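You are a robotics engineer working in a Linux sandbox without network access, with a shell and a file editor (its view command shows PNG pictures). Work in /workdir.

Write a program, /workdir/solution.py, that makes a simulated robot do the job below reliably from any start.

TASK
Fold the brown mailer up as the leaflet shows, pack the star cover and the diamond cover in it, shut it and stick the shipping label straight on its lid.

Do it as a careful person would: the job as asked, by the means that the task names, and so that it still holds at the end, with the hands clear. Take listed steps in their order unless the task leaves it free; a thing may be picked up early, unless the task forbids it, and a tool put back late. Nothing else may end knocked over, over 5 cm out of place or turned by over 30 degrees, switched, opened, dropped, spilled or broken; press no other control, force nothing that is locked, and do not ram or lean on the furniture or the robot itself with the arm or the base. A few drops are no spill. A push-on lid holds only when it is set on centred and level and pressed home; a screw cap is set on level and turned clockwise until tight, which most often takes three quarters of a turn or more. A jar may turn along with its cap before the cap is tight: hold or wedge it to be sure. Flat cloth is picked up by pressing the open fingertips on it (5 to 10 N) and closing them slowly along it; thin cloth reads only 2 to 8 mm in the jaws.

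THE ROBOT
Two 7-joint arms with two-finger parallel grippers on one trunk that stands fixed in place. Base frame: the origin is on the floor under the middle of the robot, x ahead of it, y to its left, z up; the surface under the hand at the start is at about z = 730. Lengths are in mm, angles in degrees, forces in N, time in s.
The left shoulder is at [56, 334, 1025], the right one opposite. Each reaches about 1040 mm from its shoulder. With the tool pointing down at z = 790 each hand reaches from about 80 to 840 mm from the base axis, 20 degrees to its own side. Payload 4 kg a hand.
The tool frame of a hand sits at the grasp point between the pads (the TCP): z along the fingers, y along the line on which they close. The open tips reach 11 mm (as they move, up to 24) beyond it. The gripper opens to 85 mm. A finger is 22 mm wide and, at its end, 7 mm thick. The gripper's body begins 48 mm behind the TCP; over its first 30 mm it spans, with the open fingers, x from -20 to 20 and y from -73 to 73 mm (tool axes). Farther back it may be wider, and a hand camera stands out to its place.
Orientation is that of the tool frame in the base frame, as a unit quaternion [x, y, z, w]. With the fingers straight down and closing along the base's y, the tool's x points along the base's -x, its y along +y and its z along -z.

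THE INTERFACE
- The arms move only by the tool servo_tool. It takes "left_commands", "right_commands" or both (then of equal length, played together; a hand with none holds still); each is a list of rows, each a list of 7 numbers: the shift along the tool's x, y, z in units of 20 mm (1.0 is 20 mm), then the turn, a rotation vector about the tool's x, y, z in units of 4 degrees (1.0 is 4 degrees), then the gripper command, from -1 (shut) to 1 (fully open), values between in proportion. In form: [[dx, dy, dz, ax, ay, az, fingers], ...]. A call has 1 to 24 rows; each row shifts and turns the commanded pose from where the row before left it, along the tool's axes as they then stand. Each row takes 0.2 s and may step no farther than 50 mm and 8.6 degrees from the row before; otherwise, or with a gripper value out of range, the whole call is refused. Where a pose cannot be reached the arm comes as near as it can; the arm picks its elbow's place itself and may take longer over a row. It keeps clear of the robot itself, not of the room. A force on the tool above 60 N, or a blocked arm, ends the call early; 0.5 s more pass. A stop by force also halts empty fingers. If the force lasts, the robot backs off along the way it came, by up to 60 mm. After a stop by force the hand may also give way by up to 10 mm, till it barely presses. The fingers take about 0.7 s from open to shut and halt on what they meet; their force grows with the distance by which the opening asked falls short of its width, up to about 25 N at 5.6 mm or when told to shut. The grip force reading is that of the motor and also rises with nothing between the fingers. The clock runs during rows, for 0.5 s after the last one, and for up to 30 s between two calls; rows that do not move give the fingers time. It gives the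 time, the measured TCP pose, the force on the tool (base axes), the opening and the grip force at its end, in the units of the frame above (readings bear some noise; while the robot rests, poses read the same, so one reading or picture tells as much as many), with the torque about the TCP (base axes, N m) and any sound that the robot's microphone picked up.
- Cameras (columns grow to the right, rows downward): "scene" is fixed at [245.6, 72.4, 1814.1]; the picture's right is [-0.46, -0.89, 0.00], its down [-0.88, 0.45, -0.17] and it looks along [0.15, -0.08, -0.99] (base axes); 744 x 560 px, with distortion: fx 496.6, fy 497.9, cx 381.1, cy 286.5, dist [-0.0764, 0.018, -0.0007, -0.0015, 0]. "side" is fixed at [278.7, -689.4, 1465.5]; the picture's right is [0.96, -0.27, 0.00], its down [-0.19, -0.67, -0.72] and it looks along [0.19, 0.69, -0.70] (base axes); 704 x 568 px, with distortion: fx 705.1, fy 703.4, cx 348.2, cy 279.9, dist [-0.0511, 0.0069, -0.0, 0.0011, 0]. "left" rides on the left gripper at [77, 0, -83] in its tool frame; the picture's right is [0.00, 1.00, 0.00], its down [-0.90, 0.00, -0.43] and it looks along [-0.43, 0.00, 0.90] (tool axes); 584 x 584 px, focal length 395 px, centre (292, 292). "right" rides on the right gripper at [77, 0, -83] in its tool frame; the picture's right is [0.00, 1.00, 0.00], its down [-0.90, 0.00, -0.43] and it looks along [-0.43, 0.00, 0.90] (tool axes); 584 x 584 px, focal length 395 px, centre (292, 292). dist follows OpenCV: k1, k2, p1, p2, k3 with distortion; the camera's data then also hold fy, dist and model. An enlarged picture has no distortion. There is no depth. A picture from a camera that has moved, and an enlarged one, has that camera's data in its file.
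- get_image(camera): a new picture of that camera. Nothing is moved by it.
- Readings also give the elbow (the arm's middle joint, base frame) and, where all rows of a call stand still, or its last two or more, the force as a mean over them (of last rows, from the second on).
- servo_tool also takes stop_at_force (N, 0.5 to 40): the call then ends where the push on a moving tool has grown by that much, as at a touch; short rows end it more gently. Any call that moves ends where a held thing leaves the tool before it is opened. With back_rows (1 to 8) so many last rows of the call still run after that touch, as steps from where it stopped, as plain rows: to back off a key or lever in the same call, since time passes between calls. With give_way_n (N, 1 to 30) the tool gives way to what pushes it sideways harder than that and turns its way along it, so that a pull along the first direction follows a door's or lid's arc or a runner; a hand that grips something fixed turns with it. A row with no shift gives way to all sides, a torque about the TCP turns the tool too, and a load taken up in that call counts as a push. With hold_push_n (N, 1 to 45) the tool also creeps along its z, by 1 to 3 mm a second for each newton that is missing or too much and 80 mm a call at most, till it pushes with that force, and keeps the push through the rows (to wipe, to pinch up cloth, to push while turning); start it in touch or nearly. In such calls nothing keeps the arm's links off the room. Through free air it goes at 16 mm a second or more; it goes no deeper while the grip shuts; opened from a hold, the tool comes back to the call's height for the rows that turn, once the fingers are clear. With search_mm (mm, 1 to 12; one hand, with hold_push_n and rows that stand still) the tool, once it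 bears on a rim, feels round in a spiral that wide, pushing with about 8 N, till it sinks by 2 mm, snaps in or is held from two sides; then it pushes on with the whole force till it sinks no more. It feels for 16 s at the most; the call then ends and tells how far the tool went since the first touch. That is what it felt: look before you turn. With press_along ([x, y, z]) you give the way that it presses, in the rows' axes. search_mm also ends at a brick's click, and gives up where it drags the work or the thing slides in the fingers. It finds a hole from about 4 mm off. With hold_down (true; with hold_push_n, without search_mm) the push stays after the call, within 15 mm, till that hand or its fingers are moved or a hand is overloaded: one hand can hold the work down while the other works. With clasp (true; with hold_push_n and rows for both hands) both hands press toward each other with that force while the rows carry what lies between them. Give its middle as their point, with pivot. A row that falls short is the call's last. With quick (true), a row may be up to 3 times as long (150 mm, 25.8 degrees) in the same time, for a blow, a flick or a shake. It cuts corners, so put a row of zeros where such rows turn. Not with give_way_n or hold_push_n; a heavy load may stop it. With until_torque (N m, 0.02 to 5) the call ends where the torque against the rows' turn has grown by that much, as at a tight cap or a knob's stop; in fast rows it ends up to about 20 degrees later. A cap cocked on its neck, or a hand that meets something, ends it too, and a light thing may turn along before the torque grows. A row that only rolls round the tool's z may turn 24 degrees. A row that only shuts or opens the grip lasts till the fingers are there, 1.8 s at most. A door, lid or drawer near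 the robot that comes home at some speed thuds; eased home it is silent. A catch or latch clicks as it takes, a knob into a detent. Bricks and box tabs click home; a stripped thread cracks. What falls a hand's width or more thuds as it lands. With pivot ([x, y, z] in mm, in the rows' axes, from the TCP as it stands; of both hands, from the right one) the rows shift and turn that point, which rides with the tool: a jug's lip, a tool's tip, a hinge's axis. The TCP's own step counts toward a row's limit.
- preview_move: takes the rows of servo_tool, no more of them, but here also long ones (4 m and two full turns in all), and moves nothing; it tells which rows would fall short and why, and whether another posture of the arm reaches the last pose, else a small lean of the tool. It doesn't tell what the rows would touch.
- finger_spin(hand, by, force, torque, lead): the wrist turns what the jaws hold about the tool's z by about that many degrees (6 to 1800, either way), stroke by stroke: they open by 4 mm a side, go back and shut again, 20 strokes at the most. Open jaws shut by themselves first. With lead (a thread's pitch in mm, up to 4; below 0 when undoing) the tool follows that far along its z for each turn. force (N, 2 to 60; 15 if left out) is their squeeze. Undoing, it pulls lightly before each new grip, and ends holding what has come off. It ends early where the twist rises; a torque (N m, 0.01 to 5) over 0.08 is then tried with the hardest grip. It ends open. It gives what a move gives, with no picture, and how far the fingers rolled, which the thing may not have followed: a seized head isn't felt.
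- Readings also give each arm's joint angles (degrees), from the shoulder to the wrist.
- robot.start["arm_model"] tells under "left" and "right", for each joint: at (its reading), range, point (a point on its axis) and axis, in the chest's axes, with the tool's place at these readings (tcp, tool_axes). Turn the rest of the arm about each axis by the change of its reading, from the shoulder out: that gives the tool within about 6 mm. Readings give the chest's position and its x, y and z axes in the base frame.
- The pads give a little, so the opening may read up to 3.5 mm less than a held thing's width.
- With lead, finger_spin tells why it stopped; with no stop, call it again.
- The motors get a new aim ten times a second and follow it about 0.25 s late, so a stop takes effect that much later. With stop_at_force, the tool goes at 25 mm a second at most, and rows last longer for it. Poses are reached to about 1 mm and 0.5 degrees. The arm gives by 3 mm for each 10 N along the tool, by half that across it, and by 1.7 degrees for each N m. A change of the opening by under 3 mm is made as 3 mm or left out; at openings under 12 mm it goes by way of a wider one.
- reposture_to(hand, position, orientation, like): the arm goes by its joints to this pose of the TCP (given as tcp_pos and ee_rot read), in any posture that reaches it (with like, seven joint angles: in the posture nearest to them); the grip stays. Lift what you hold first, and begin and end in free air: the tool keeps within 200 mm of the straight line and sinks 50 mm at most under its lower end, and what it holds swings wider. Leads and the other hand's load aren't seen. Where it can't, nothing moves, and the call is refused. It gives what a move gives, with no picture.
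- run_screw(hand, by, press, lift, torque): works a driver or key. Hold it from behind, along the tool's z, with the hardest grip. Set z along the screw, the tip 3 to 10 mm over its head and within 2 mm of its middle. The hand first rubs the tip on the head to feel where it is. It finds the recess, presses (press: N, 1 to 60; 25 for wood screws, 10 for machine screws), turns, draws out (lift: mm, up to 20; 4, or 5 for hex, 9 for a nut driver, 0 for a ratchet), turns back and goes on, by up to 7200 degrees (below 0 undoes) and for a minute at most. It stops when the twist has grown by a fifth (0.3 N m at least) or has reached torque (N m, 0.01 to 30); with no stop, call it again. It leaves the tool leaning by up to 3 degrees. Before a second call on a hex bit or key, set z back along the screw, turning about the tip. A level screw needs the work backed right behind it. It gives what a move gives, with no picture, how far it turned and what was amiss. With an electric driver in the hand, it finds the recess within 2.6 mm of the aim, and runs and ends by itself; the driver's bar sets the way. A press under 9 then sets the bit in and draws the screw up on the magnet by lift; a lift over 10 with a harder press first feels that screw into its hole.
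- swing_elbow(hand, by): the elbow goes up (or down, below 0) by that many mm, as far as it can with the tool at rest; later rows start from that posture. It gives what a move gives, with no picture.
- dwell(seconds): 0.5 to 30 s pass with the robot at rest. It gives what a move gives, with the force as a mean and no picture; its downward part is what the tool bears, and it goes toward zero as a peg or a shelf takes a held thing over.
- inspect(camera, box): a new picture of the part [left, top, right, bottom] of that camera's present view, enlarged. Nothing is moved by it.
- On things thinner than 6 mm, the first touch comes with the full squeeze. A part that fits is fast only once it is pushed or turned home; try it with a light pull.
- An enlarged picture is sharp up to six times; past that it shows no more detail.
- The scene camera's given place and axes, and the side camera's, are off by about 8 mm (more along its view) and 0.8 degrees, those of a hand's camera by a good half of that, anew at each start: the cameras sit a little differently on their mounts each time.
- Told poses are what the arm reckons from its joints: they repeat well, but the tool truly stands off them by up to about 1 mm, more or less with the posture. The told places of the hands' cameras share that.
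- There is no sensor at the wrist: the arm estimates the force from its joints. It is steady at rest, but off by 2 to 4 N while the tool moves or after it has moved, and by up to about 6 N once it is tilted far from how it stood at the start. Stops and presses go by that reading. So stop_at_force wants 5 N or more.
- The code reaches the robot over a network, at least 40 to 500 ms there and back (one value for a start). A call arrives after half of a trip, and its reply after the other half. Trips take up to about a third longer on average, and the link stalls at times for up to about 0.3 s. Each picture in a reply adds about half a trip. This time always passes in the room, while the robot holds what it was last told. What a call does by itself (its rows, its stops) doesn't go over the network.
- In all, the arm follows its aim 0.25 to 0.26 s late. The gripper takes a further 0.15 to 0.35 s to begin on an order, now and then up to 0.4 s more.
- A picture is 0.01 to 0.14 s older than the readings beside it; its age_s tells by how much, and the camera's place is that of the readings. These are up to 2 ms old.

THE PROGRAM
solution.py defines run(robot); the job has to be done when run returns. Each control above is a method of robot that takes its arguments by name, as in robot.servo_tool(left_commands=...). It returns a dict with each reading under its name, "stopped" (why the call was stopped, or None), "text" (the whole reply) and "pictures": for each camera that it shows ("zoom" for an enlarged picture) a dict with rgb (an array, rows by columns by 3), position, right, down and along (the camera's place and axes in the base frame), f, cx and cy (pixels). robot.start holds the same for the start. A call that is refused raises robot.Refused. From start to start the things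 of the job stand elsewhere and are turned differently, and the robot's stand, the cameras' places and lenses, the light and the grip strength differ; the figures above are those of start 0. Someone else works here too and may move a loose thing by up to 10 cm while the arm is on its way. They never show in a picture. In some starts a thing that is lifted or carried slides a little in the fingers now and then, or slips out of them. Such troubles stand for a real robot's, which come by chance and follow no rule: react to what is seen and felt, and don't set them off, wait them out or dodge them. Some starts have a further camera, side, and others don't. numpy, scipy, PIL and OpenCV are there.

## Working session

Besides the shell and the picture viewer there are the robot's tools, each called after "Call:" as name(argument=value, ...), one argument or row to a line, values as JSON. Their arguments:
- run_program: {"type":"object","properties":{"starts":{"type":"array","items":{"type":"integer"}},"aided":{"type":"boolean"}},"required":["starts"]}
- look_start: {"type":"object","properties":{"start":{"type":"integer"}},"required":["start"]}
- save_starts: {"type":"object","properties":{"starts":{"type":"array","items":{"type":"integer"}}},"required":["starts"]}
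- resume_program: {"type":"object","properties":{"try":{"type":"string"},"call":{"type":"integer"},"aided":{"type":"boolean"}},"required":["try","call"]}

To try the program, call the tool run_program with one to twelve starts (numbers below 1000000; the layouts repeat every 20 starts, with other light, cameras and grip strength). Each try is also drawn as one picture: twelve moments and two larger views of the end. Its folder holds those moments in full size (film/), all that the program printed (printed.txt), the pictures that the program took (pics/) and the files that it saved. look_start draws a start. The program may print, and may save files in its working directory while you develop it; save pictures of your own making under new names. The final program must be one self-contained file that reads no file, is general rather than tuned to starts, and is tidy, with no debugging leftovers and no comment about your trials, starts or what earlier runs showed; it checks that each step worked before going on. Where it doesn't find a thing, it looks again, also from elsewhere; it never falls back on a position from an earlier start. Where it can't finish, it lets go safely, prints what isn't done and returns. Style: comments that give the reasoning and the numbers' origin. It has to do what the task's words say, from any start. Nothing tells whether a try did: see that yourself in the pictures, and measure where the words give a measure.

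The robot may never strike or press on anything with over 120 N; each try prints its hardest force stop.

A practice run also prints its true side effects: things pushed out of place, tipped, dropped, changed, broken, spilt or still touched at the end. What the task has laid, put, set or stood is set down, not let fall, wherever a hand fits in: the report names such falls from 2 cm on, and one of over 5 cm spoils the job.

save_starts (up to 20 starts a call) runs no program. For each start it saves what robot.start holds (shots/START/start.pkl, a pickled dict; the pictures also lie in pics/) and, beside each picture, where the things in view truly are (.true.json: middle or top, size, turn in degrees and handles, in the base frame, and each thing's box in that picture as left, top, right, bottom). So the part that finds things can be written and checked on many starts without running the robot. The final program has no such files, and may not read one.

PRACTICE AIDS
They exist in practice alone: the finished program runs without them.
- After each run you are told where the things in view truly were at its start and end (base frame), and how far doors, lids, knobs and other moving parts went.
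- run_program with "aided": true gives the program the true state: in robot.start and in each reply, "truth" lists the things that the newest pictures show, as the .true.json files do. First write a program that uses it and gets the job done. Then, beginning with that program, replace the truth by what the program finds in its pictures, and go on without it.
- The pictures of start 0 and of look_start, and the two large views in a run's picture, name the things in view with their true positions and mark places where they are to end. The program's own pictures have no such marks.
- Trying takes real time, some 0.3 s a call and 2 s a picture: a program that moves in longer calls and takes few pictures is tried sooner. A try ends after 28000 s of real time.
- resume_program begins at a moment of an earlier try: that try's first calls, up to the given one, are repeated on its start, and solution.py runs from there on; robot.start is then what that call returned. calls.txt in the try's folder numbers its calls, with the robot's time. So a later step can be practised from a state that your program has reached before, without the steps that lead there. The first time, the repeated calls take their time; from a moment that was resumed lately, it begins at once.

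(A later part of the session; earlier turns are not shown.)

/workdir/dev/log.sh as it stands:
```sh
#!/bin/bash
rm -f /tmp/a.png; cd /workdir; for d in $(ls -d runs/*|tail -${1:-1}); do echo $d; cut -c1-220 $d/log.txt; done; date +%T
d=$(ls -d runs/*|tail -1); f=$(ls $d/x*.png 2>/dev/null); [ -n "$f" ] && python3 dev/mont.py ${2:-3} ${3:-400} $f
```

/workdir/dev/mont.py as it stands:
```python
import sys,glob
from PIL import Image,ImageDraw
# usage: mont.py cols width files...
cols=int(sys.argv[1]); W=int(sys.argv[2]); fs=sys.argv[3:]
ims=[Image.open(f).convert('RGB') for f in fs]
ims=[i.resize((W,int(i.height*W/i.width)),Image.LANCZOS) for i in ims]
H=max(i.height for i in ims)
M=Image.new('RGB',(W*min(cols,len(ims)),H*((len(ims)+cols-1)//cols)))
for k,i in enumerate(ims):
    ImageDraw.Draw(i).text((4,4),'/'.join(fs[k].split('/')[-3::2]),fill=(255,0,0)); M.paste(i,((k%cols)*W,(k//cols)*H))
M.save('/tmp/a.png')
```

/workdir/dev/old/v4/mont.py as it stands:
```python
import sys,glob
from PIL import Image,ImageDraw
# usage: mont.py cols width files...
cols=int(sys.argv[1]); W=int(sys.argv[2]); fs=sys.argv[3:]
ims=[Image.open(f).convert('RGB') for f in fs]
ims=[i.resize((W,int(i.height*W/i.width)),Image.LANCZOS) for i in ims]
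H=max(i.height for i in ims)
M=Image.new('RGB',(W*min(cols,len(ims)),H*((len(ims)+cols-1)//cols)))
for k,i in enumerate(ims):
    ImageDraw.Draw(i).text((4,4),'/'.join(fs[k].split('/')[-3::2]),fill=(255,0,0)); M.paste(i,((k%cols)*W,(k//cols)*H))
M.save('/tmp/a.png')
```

Call:
resume_program(
  try="052_start10",
  call=203,
  aided=true,
)

```text
start 10: the program ran to its end; ended at 861 s after 306 calls; force stops 0; side effects: none; picture: runs/056_start10/film.png
truly, at the start (base frame, mm): brown mailer middle [444.0, -40.0, 740.0], turned -90.0 degrees; star cover middle [476.0, 249.0, 748.0], turned -90.0 degrees; brown mailer inside top [448.0, -41.0, 742.0], turned -90.0 degrees; diamond cover middle [477.0, 339.0, 748.0], turned -90.0 degrees; shipping label middle [465.0, -376.0, 814.0], turned -90.0 degrees; brown mailer right back ear middle [531.0, -167.0, 740.0], turned to 0.0 degrees (shut 90.0, open 0.0); brown mailer right outer wall middle [443.0, -175.0, 740.0], turned to -0.0 degrees (shut 90.0, open 0.0); brown mailer right wall top middle [443.0, -210.0, 740.0], turned to 0.0 degrees (shut 90.0, open 0.0); brown mailer right lid wing middle [620.0, -157.0, 740.0], turned to 0.0 degrees (shut 90.0, open 0.0); brown mailer back wall middle [533.0, -41.0, 740.0], turned to -0.0 degrees (shut 90.0, open 0.0); brown mailer right inner wall middle [442.0, -245.0, 740.0], turned to 0.0 degrees (shut 90.0, open 0.0); white work board middle [529.0, -41.0, 734.0], turned -90.0 degrees; brown mailer lid middle [620.0, -42.0, 740.0], turned to -0.0 degrees (shut 90.0, open 0.0); brown mailer left inner wall middle [446.0, 164.0, 740.0], turned to 0.0 degrees (shut 90.0, open 0.0); brown mailer right front ear middle [355.0, -165.0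, 740.0], turned to -0.0 degrees (shut 90.0, open 0.0); label feeder middle [502.0, -376.0, 776.0], turned -90.0 degrees
truly, at the end (base frame, mm): brown mailer middle [433.0, -25.0, 740.0], turned -90.0 degrees; star cover middle [459.0, -39.0, 751.0], turned 0.0 degrees; brown mailer inside top [437.0, -25.0, 742.0], turned -90.0 degrees; diamond cover middle [460.0, -39.0, 770.0], turned 0.0 degrees; shipping label middle [465.0, -376.0, 814.0], turned -90.0 degrees; brown mailer tuck flap middle [471.0, -25.0, 928.0], turned to 64.7 degrees (shut 90.0, open 0.0); brown mailer lid middle [493.0, -25.0, 859.0], turned to -2.6 degrees (shut 90.0, open 0.0); brown mailer right lid wing middle [470.0, -116.0, 861.0], turned to 92.7 degrees (shut 90.0, open 0.0); brown mailer left lid wing middle [471.0, 72.0, 861.0], turned to 76.4 degrees (shut 90.0, open 0.0); brown mailer right wall top middle [433.0, -125.0, 803.0], turned to 91.6 degrees (shut 90.0, open 0.0); brown mailer back wall middle [491.0, -25.0, 772.0], turned to 90.2 degrees (shut 90.0, open 0.0); brown mailer left wall top middle [434.0, 75.0, 803.0], turned to 94.9 degrees (shut 90.0, open 0.0); brown mailer left back ear middle [465.0, 75.0, 771.0], turned to 89.5 degrees (shut 90.0, open 0.0); white work board middle [529.0, -41.0, 734.0], turned -90.0 degrees; brown mailer right back ear middle [465.0, -125.0, 771.0], turned to 89.5 degrees (shut 90.0, open 0.0); brown mailer right inner wall middle [433.0, -122.0, 772.0], turned to 87.7 degrees (shut 90.0, open 0.0)
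truly, parts that move: brown mailer right back ear turns from 90 (shut) to 0 (open) degrees: 0 at the start, -11.1 to 158.4 on the way, 89.5 at the end; brown mailer right outer wall turns from 90 (shut) to 0 (open) degrees: -0 at the start, -0 to 90.4 on the way, 89.6 at the end; brown mailer right wall top turns from 90 (shut) to 0 (open) degrees: 0 at the start, 0 to 94.2 on the way, 91.6 at the end; brown mailer right lid wing turns from 90 (shut) to 0 (open) degrees: 0 at the start, 0 to 160.3 on the way, 92.7 at the end; brown mailer back wall turns from 90 (shut) to 0 (open) degrees: -0 at the start, -0 to 145.5 on the way, 90.2 at the end; brown mailer right inner wall turns from 90 (shut) to 0 (open) degrees: 0 at the start, 0 to 109.7 on the way, 87.7 at the end; brown mailer lid turns from 90 (shut) to 0 (open) degrees: -0 at the start, -46.1 to 23.2 on the way, -2.6 at the end; brown mailer left inner wall turns from 90 (shut) to 0 (open) degrees: 0 at the start, 0 to 90.5 on the way, 84.5 at the end
Trying to pack the first cover: the cover is not in the fingers
Trying to shut the lid: stopped in row 5 (right hand): the held thing left the tool; the commanded pose is now the measured one
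Trying to shut the lid: the flap or a wing meets a wall
Trying to shut the lid: the flap or a wing meets a wall
Trying to shut the lid: stopped in row 5 (right hand): the held thing left the tool; the commanded pose is now the measured one
Trying to shut the lid: the flap or a wing meets a wall
Trying to shut the lid: the flap or a wing meets a wall
Not done: shut the lid, peel off the label, stick on the label
```

```bash
cd /workdir/dev; ./log.sh 1 | cut -c1-170 | grep -vE 'let_go|stand_back'
```

```text
runs/056_start10
=== pack the first cover 
[205 403s] take_cover:4 l:d0,1,0 F1,-1,-1 w0.0 bw=90 lw=95 l=-15 rbe=90 rfe=90 riw=87 rw=93 row=90 rwt=93 tf=55 M=(486,-26,740)-90 S=(477,249,748)-90 D=(477,339,748)-90 L
   SEE 206 covers star [-1.5 -0.9] 0.0 diam [-0.5 -1.9] 0.0
[207 405s] take_cover:8 l:d-1,0,0 F2,0,-2 w69.9 lfe=90 low=90 lwt=94 
   SEE 208 covers star [-1.5  0.1] 0.0
[209 406s] take_cover:8 l:d-1,0,0 F1,0,0 w69.9 lbe=90 liw=86 
   SEE 210 covers star [-0.5  0.1] 0.0
[211 407s] grip_cover:1 l:d0,0,0 F0,0,0 w69.9  
[212 408s] grip_cover:3 l:d-1,0,0 F1,-1,0 w69.9  
[213 409s] grip_cover:6 l:d0,0,0 F1,0,0 w69.9  
[214 411s] grip_cover:7 l:d0,0,0 F1,0,0 w54.1 S=(477,249,749)-90 
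[215 412s] pack_cover:13 l:d0,0,1 F1,0,0 w54.1 S=(477,249,773)-90 
[216 415s] approach:4 l:d0,1,0 F2,0,0 w54.1 S=(442,190,773)-1 
   SEE 219 ag 1.00 err [ 0.4 -0.2] -0.3
   SEE ends [-77.1  90. ]
  stopped: row 6 (left hand): the held thing left the tool; the commanded p
[222 420s] pack_cover:21 l:d-1,0,-1 F0,0,0 w47.3 fw=91 M=(487,-29,740)-90 S=(442,158,748)0 B=(529,-41,734)-90 
PRINT Trying to pack the first cover: the cover is not in the fingers
=== pack the first cover again
   SEE 229 ag 0.00 err [-84.8 -23.4] -34.0 lw=96/76
   SEE 234 ag 0.92 err [0.2 0.1] 0.5 lw=95/76
[235 434s] approach:4 r:d1,-1,-1 F0,-2,0 w29.9  
   SEE 238 ag 0.90 err [0.5 0.1] 0.4 lw=95/76
[239 437s] held_at:14 r:d1,0,0 F-1,0,0 w29.9  
[240 438s] held_at:15 r:d1,0,0 F-1,0,0 w3.1 M=(573,6,741)-56 
[241 441s] held_at:18 r:d2,1,1 F0,0,3 w3.1 M=(488,-25,740)-91 S=(439,164,748)-1 
[242 443s] held_at:20 r:d0,1,0 F0,0,0 w20.0  
   SEE 246 ag 0.91 err [ 0.1 -1.1] 0.4 lw=94/76
[247 450s] take_cover:4 l:d0,1,0 F2,0,-1 w0.0  
   SEE 248 covers star [-0.5  0.1] 1.0 diam [ 0.5 -0.9] 0.0
[249 454s] take_cover:8 l:d0,0,-1 F2,0,-1 w69.9  
   SEE 250 covers star [-0.5  0.1] 1.0 diam [ 0.5 -3.9] 0.0
[251 456s] take_cover:8 l:d1,0,1 F2,1,-1 w69.9  
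   SEE 252 covers star [-1.5  0.1] 1.0
[253 458s] grip_cover:1 l:d0,0,0 F2,0,-2 w69.9  
[254 459s] grip_cover:3 l:d0,0,0 F2,-1,0 w69.9  
[255 460s] grip_cover:6 l:d0,0,0 F1,-1,0 w69.9  
[256 462s] grip_cover:7 l:d0,0,0 F0,-1,0 w54.3 S=(438,164,748)-1 
[257 464s] pack_cover:13 l:d0,0,1 F0,-1,-1 w54.1 S=(437,165,831)0 
[258 465s] approach:4 l:d0,0,0 F1,-2,-1 w54.1 S=(445,190,831)-1t1 
   SEE 261 ag 0.94 err [ 0.1 -1.1] 0.4 lw=93/76
   SEE ends [-78.1  74. ]
[263 468s] pack_cover:21 l:d0,-1,1 F1,0,-1 w54.1 S=(488,-26,799)-1 
[264 470s] pack_cover:25 l:d-1,0,1 F2,-1,0 w54.1 S=(488,-25,758)-1t1 
[265 472s] pack_cover:26 l:d-1,0,1 F1,-1,0 w60.3 M=(491,-25,740)-91 S=(489,-26,751)-1 
[266 473s] pack_cover:27 l:d0,0,2 F1,-2,0 w60.3  
   SEE ends [-74.1  76.1]
[268 476s] pack_cover:29 l:d0,0,1 F1,-1,0 w60.3  
   SEE 272 ag 0.97 err [-0.1 -1. ] 0.3 lw=91/76
--- step 10 ends at call 272, real 1069s q -59,90,-94,103,41,57,60 -45,49,-30,100,-35,64,134
=== pack the second cover 
[273 485s] take_cover:4 l:d0,0,0 F2,-1,-1 w0.0  
   SEE 274 covers diam [-0.5 -0.9] 0.0
[275 486s] take_cover:8 l:d0,1,-1 F0,-2,0 w70.5  
   SEE 276 covers diam [0.5 0.1] 0.0
[277 488s] take_cover:8 l:d0,1,0 F2,0,-1 w70.7  
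   SEE 278 covers diam [0.5 0.1] 0.0
[279 489s] grip_cover:1 l:d0,1,0 F2,0,-1 w70.7  
[280 491s] grip_cover:3 l:d0,1,0 F0,0,0 w70.5  
[281 492s] grip_cover:6 l:d1,2,0 F0,0,0 w70.5  
[282 494s] grip_cover:7 l:d1,2,0 F0,0,0 w54.1 D=(478,340,749)-91 
[283 495s] pack_cover:13 l:d0,1,0 F2,0,-2 w54.1 D=(477,340,772)-91 
[284 498s] approach:4 l:d0,1,-1 F1,0,-1 w54.1 D=(448,190,771)-1 
   SEE 287 ag 0.94 err [-0.  -1.1] 0.3 lw=91/76
   SEE ends [-77.9  78.2]
[289 502s] pack_cover:21 l:d0,1,-1 F1,-1,-2 w54.1 D=(491,-25,797)-1 
[290 504s] pack_cover:25 l:d0,2,2 F1,1,5 w54.1 D=(491,-25,770)-1 
[291 506s] pack_cover:26 l:d0,2,2 F2,0,0 w60.3 M=(494,-26,740)-91 S=(492,-26,751)-1 D=(494,-25,770)-1 
[292 507s] pack_cover:27 l:d0,2,0 F1,-1,-2 w60.3  
   SEE ends [-74.2  76.3]
[294 509s] pack_cover:29 l:d1,1,0 F2,-2,0 w60.3  
   SEE 298 ag 0.97 err [ 0.1 -0.2] 0.3 lw=89/76
--- step 11 ends at call 298, real 1118s q -57,99,-106,102,54,67,50 -45,50,-30,99,-35,64,134
=== shut the lid 
[299 516s] approach:4 r:d0,1,1 F-1,1,0 w68.4  
   SEE 302 ag 0.96 err [ 0.  -0.1] 0.3 lw=87/76
[303 521s] shut_lid:35 r:d0,0,0 F-1,0,2 w68.4 l=21 tf=76 
[304 526s] shut_lid:36 l:d1,0,0 F1,2,-2 w0.0  
[305 528s] shut_lid:40 r:d11,1,16 F8,-1,22 w75.7 liw=84 lwt=96 tf=61 M=(491,-25,741)-91 S=(490,-25,751)-1 D=(492,-25,770)-1 
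[306 530s] shut_lid:42 l:d0,0,0 F2,1,-2 w0.0 r:d7,2,12 F6,0,16 w64.0 tf=85 M=(490,-25,740)-91 S=(489,-25,751)-1 D=(491,-25,770)-1 
  stopped: row 9 (right hand): the held thing left the tool; the commanded 
  stopped: row 6 (right hand): the held thing left the tool; the commanded 
  stopped: row 5 (right hand): the held thing left the tool; the commanded 
  stopped: row 5 (right hand): the held thing left the tool; the commanded 
  stopped: row 5 (right hand): the held thing left the tool; the commanded 
  stopped: row 5 (right hand): the held thing left the tool; the commanded 
  stopped: row 6 (right hand): the held thing left the tool; the commanded 
  stopped: row 5 (right hand): the held thing left the tool; the commanded 
  stopped: row 5 (right hand): the held thing left the tool; the commanded 
  stopped: row 5 (right hand): the held thing left the tool; the commanded 
  stopped: row 5 (right hand): the held thing left the tool; the commanded 
[317 555s] shut_lid:44 r:d0,0,0 F1,-3,22 w66.8 lw=70 l=23 M=(458,-22,741)-91 S=(460,-22,751)0 D=(462,-22,770)0 L=(465,-376,814)-90 
PRINT Trying to shut the lid: stopped in row 5 (right hand): the held thing left the tool; the commanded pose is now the measured one
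=== shut the lid again
   SEE 324 ag 0.00 err [59.4 18.4] -7.8 l=55 tf=35/61 lw=87/77
   SEE 329 ag 0.99 err [ 0.4 -0.2] 0.8 l=2 tf=62 lw=88/77 liw=90/84
[330 572s] approach:4 r:d0,0,0 F0,0,1 w29.6  
   SEE 333 ag 0.99 err [ 0.5 -0.1] 0.8 lw=88/77
[334 574s] held_at:14 r:d0,0,-1 F-1,-1,0 w29.6 l=-1 
[335 576s] held_at:15 r:d0,0,0 F-1,-1,-1 w2.9 M=(416,-44,741)-66 S=(428,-55,752)24 D=(430,-54,770)24 
[336 578s] held_at:18 r:d0,0,1 F-3,-2,4 w2.9 M=(485,-26,740)-90 S=(490,-41,751)0 D=(493,-41,770)0 
[337 580s] held_at:20 r:d0,0,0 F-1,0,0 w20.0 S=(491,-41,751)0 L=(466,-376,814)-90 
   SEE 341 ag 0.96 err [ 0.3 -0.9] -0.1 lw=86/77 liw=90/84
[342 587s] approach:4 r:d-1,-2,1 F-1,0,0 w68.9  
   SEE 345 ag 0.97 err [ 0.2 -0.8] -0.1 lw=85/77 liw=90/84
[346 593s] shut_lid:35 r:d0,-2,2 F-1,-1,0 w68.9 l=22 tf=74 L=(465,-376,814)-90 
[347 598s] shut_lid:36 l:d-1,-1,-1 F1,2,-1 w0.0  
[348 600s] shut_lid:40 r:d9,-1,15 F8,-1,21 w75.7 tf=65 M=(480,-26,740)-90 S=(487,-40,751)0 D=(489,-40,770)0 
[349 602s] shut_lid:42 l:d0,-1,-1 F-1,2,-1 w0.0 r:d6,0,12 F6,-1,14 w63.7 tf=90 M=(479,-26,740)-90 S=(486,-40,751)0 D=(488,-40,770)0 
  stopped: row 9 (right hand): the held thing left the tool; the commanded 
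  stopped: row 6 (right hand): the held thing left the tool; the commanded 
  stopped: row 5 (right hand): the held thing left the tool; the commanded 
  stopped: row 5 (right hand): the held thing left the tool; the commanded 
  stopped: row 5 (right hand): the held thing left the tool; the commanded 
  stopped: row 5 (right hand): the held thing left the tool; the commanded 
  stopped: row 5 (right hand): the held thing left the tool; the commanded 
  stopped: row 5 (right hand): the held thing left the tool; the commanded 
  stopped: row 5 (right hand): the held thing left the tool; the commanded 
  stopped: row 5 (right hand): the held thing left the tool; the commanded 
[360 628s] shut_lid:44 r:d2,4,19 F-3,0,49 w75.9 tf=95 M=(441,-24,740)-90 S=(459,-38,751)0 D=(460,-38,770)0 
[361 630s] shut_lid:47 l:d-1,0,0 F-1,2,-2 w0.0 r:d4,2,3 F3,2,13 w75.7 l=-10 tf=74 M=(437,-26,740)-89 S=(455,-40,751)1 D=(457,-40,770)1 
PRINT Trying to shut the lid: the flap or a wing meets a wall
=== shut the lid again
   SEE 368 ag 0.00 err [27.  -0.3] -0.1 l=82 tf=47 lw=85/76
   SEE 373 ag 0.98 err [ 0.5 -0.3] -0.2 l=-2 tf=58 lw=83/76
[374 647s] approach:4 r:d0,0,0 F-1,-1,1 w29.6  
   SEE 377 ag 0.97 err [ 0.8 -0.2] -0.1 lw=84/76
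[378 649s] held_at:14 r:d-1,0,-1 F-1,-1,0 w29.6  
[379 651s] held_at:15 r:d-1,0,-1 F0,-2,0 w2.9 M=(434,-26,741)-89 S=(452,-39,752)1 D=(453,-40,771)1 
[380 653s] held_at:18 r:d0,0,0 F-3,0,4 w2.9 M=(485,-26,740)-90 S=(502,-40,751)0 D=(504,-40,770)0 
[381 655s] held_at:20 r:d0,1,-1 F-1,0,-1 w20.0  
   SEE 385 ag 0.99 err [-0.2 -0.7] 0.1 liw=90/84
[386 661s] approach:4 r:d0,0,-1 F-2,0,-1 w68.4  
   SEE 389 ag 1.00 err [-0.4 -0.6] 0.0 tf=56/62 liw=90/84
[390 666s] shut_lid:35 r:d0,0,0 F0,1,1 w68.4 l=22 tf=76 
[391 671s] shut_lid:36 l:d1,0,1 F0,1,-1 w0.0  
[392 673s] shut_lid:40 r:d9,1,14 F9,0,24 w75.9 tf=67 M=(480,-25,740)-90 S=(499,-39,751)0 D=(500,-40,770)0 
[393 675s] shut_lid:42 l:d1,0,0 F0,2,-2 w0.0 r:d6,2,11 F5,0,14 w63.7 tf=92 M=(479,-25,740)-90 S=(498,-39,751)0 D=(499,-39,770)0 
[394 678s] shut_lid:44 r:d12,3,24 F18,2,46 w67.1 tf=98 M=(453,-24,741)-90 S=(478,-38,752)0 D=(479,-39,771)0 
[395 681s] shut_lid:47 l:d0,0,0 F-1,2,-2 w0.0 r:d1,1,3 F2,0,7 w68.9 l=-11 tf=84 M=(432,-26,740)-90 S=(457,-40,751)0 D=(459,-40,770)0 
PRINT Trying to shut the lid: the flap or a wing meets a wall
=== shut the lid again
   SEE 402 ag 0.46 err [26.1 -0.5] 0.1 l=83 tf=46
   SEE 407 ag 1.00 err [-0.3 -0.5] 0.0 l=-2 tf=55
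[408 697s] approach:4 r:d0,-1,0 F-1,-1,-2 w30.4  
   SEE 411 ag 0.99 err [ 0.1 -0.3] 0.1 tf=54/62
[412 699s] held_at:14 r:d-1,0,0 F-1,0,0 w30.4  
[413 701s] held_at:15 r:d-1,0,0 F-1,0,0 w2.9 M=(432,-26,741)-90 S=(457,-39,752)1 D=(459,-40,771)1 
[414 703s] held_at:18 r:d-1,1,1 F-1,0,3 w2.9 M=(484,-25,741)-90 S=(510,-39,752)1 D=(511,-39,770)1 
[415 705s] held_at:20 r:d0,-1,1 F-1,1,1 w20.0 M=(484,-25,740)-90 S=(510,-39,751)1 
   SEE 419 ag 0.99 err [ 0.3 -0.7] 0.2 liw=90/84
[420 711s] approach:4 r:d-1,-1,0 F0,0,-1 w68.4  
   SEE 423 ag 1.00 err [ 0.2 -0.7] 0.3 tf=54/62 liw=90/84
[424 717s] shut_lid:35 r:d-1,0,1 F-1,-2,2 w68.4 l=21 tf=76 
[425 721s] shut_lid:36 l:d0,-1,1 F1,2,-2 w0.0  
[426 724s] shut_lid:40 r:d10,1,16 F9,-2,23 w75.1 tf=67 M=(480,-25,741)-90 S=(507,-38,751)1 D=(508,-39,770)1 
[427 726s] shut_lid:42 l:d0,0,1 F1,2,-2 w0.0 r:d7,2,12 F6,1,16 w63.7 tf=92 M=(479,-24,741)-90 S=(506,-38,751)1 D=(507,-39,770)1 
  stopped: row 9 (right hand): the held thing left the tool; the commanded 
  stopped: row 6 (right hand): the held thing left the tool; the commanded 
  stopped: row 6 (right hand): the held thing left the tool; the commanded 
  stopped: row 6 (right hand): the held thing left the tool; the commanded 
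  stopped: row 5 (right hand): the held thing left the tool; the commanded 
  stopped: row 5 (right hand): the held thing left the tool; the commanded 
  stopped: row 5 (right hand): the held thing left the tool; the commanded 
  stopped: row 5 (right hand): the held thing left the tool; the commanded 
  stopped: row 5 (right hand): the held thing left the tool; the commanded 
  stopped: row 5 (right hand): the held thing left the tool; the commanded 
  stopped: row 5 (right hand): the held thing left the tool; the commanded 
[438 752s] shut_lid:44 r:d0,0,0 F-1,-2,10 w69.2 tf=89 M=(444,-23,741)-90 S=(471,-38,751)0 D=(471,-38,770)0 
PRINT Trying to shut the lid: stopped in row 5 (right hand): the held thing left the tool; the commanded pose is now the measured one
=== shut the lid again
   SEE 445 ag 0.00 err [30.1  0.9] -0.2 l=81 tf=45
   SEE 450 ag 1.00 err [-0.1 -0.4] -0.2 l=3 tf=52 liw=90/84
[451 769s] approach:4 r:d1,0,1 F0,0,0 w30.4  
   SEE 454 ag 0.98 err [ 0.4 -0.2] -0.0 tf=51/62
[455 771s] held_at:14 r:d0,0,1 F-1,-1,1 w30.4 l=-2 
[456 773s] held_at:15 r:d0,0,1 F-1,-1,1 w2.9 M=(428,-24,741)-87 S=(456,-36,752)2 D=(456,-36,770)2 
[457 774s] held_at:18 r:d1,0,2 F-1,-2,4 w2.9 M=(486,-26,740)-90 S=(514,-40,751)-1 D=(513,-40,770)-1 
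[458 777s] held_at:20 r:d1,-1,1 F0,-1,-1 w20.0 M=(487,-26,741)-90 
   SEE 462 ag 1.00 err [-0.4 -0.8] -0.2 liw=90/84
[463 782s] approach:4 r:d0,1,-1 F0,0,-1 w68.1  
   SEE 466 ag 1.00 err [-0.6 -0.7] -0.2 tf=51/61 liw=90/84
[467 788s] shut_lid:35 r:d0,0,0 F1,-1,2 w68.1 l=22 tf=76 M=(486,-26,740)-90 
[468 792s] shut_lid:36 l:d0,0,-1 F0,1,-3 w0.0  
[469 794s] shut_lid:40 r:d9,2,15 F9,-2,26 w75.9 tf=67 M=(482,-26,740)-90 S=(509,-40,751)-1 D=(509,-40,770)-1 
[470 796s] shut_lid:42 l:d0,0,-1 F1,1,-3 w0.0 r:d6,2,10 F6,1,17 w63.7 tf=93 M=(480,-25,740)-90 S=(508,-40,751)-1 D=(507,-40,770)-1 
[471 800s] shut_lid:44 r:d15,3,25 F20,-1,43 w68.4 M=(462,-25,741)-90t1 S=(490,-39,753)0t1 D=(489,-39,772)0t1 
[472 802s] shut_lid:47 l:d0,0,-1 F0,1,-3 w0.0 r:d3,1,7 F2,0,10 w70.5 l=-12 tf=71 M=(434,-26,740)-90 S=(454,-40,751)-1 D=(454,-40,770)-1 
PRINT Trying to shut the lid: the flap or a wing meets a wall
=== shut the lid again
   SEE 479 ag 0.00 err [27.  -0.8] 0.1 l=83 tf=46
   SEE 484 ag 1.00 err [ 0.  -0.7] 0.1 l=-2 tf=50
[485 818s] approach:4 r:d0,0,0 F0,-1,-1 w29.9  
   SEE 488 ag 0.99 err [ 0.4 -0.6] 0.1 tf=50/61
[489 820s] held_at:14 r:d0,0,0 F-1,0,1 w29.9  
[490 822s] held_at:15 r:d0,0,-1 F-2,0,1 w2.9 M=(433,-26,741)-90 S=(452,-40,752)-1 D=(452,-40,771)-1 
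[491 823s] held_at:18 r:d0,0,1 F-2,-2,2 w2.9 M=(485,-26,740)-90 S=(505,-39,751)-1 D=(505,-39,770)-1 
[492 826s] held_at:20 r:d1,-1,0 F0,1,-2 w20.0 D=(505,-40,770)-1 
   SEE 496 ag 1.00 err [ 0.1 -0.3] -0.0 liw=90/84
[497 832s] approach:4 r:d0,-2,-2 F-1,1,0 w68.1  
   SEE 500 ag 1.00 err [-0.  -0.2] -0.1 tf=49/61 liw=90/84
[501 839s] shut_lid:35 r:d0,-1,-1 F-1,-2,2 w68.1 l=21 tf=77 D=(504,-40,770)-1 
[502 843s] shut_lid:36 l:d0,0,1 F1,2,-2 w0.0 D=(504,-39,770)-1 
[503 845s] shut_lid:40 r:d9,0,14 F9,-2,24 w75.7 tf=74 M=(479,-24,741)-90 S=(499,-38,751)-1 D=(499,-38,770)-1 
[504 847s] shut_lid:42 l:d0,-1,1 F1,2,-2 w0.0 r:d6,1,9 F5,0,16 w61.6 tf=101 M=(476,-24,740)-90 S=(497,-38,751)0 D=(497,-38,770)0 
[505 850s] shut_lid:44 r:d14,1,25 F16,0,45 w66.3 l=23 tf=98 M=(456,-24,741)-91 S=(481,-38,752)-1 D=(482,-38,771)-1 
[506 853s] shut_lid:47 l:d-1,-1,0 F0,2,-2 w0.0 r:d2,-1,3 F3,0,7 w69.2 l=-10 tf=83 M=(434,-25,740)-90 S=(460,-39,751)0 D=(461,-39,770)0 
PRINT Trying to shut the lid: the flap or a wing meets a wall
PRINT Not done: shut the lid, peel off the label, stick on the label
02:24:27
```

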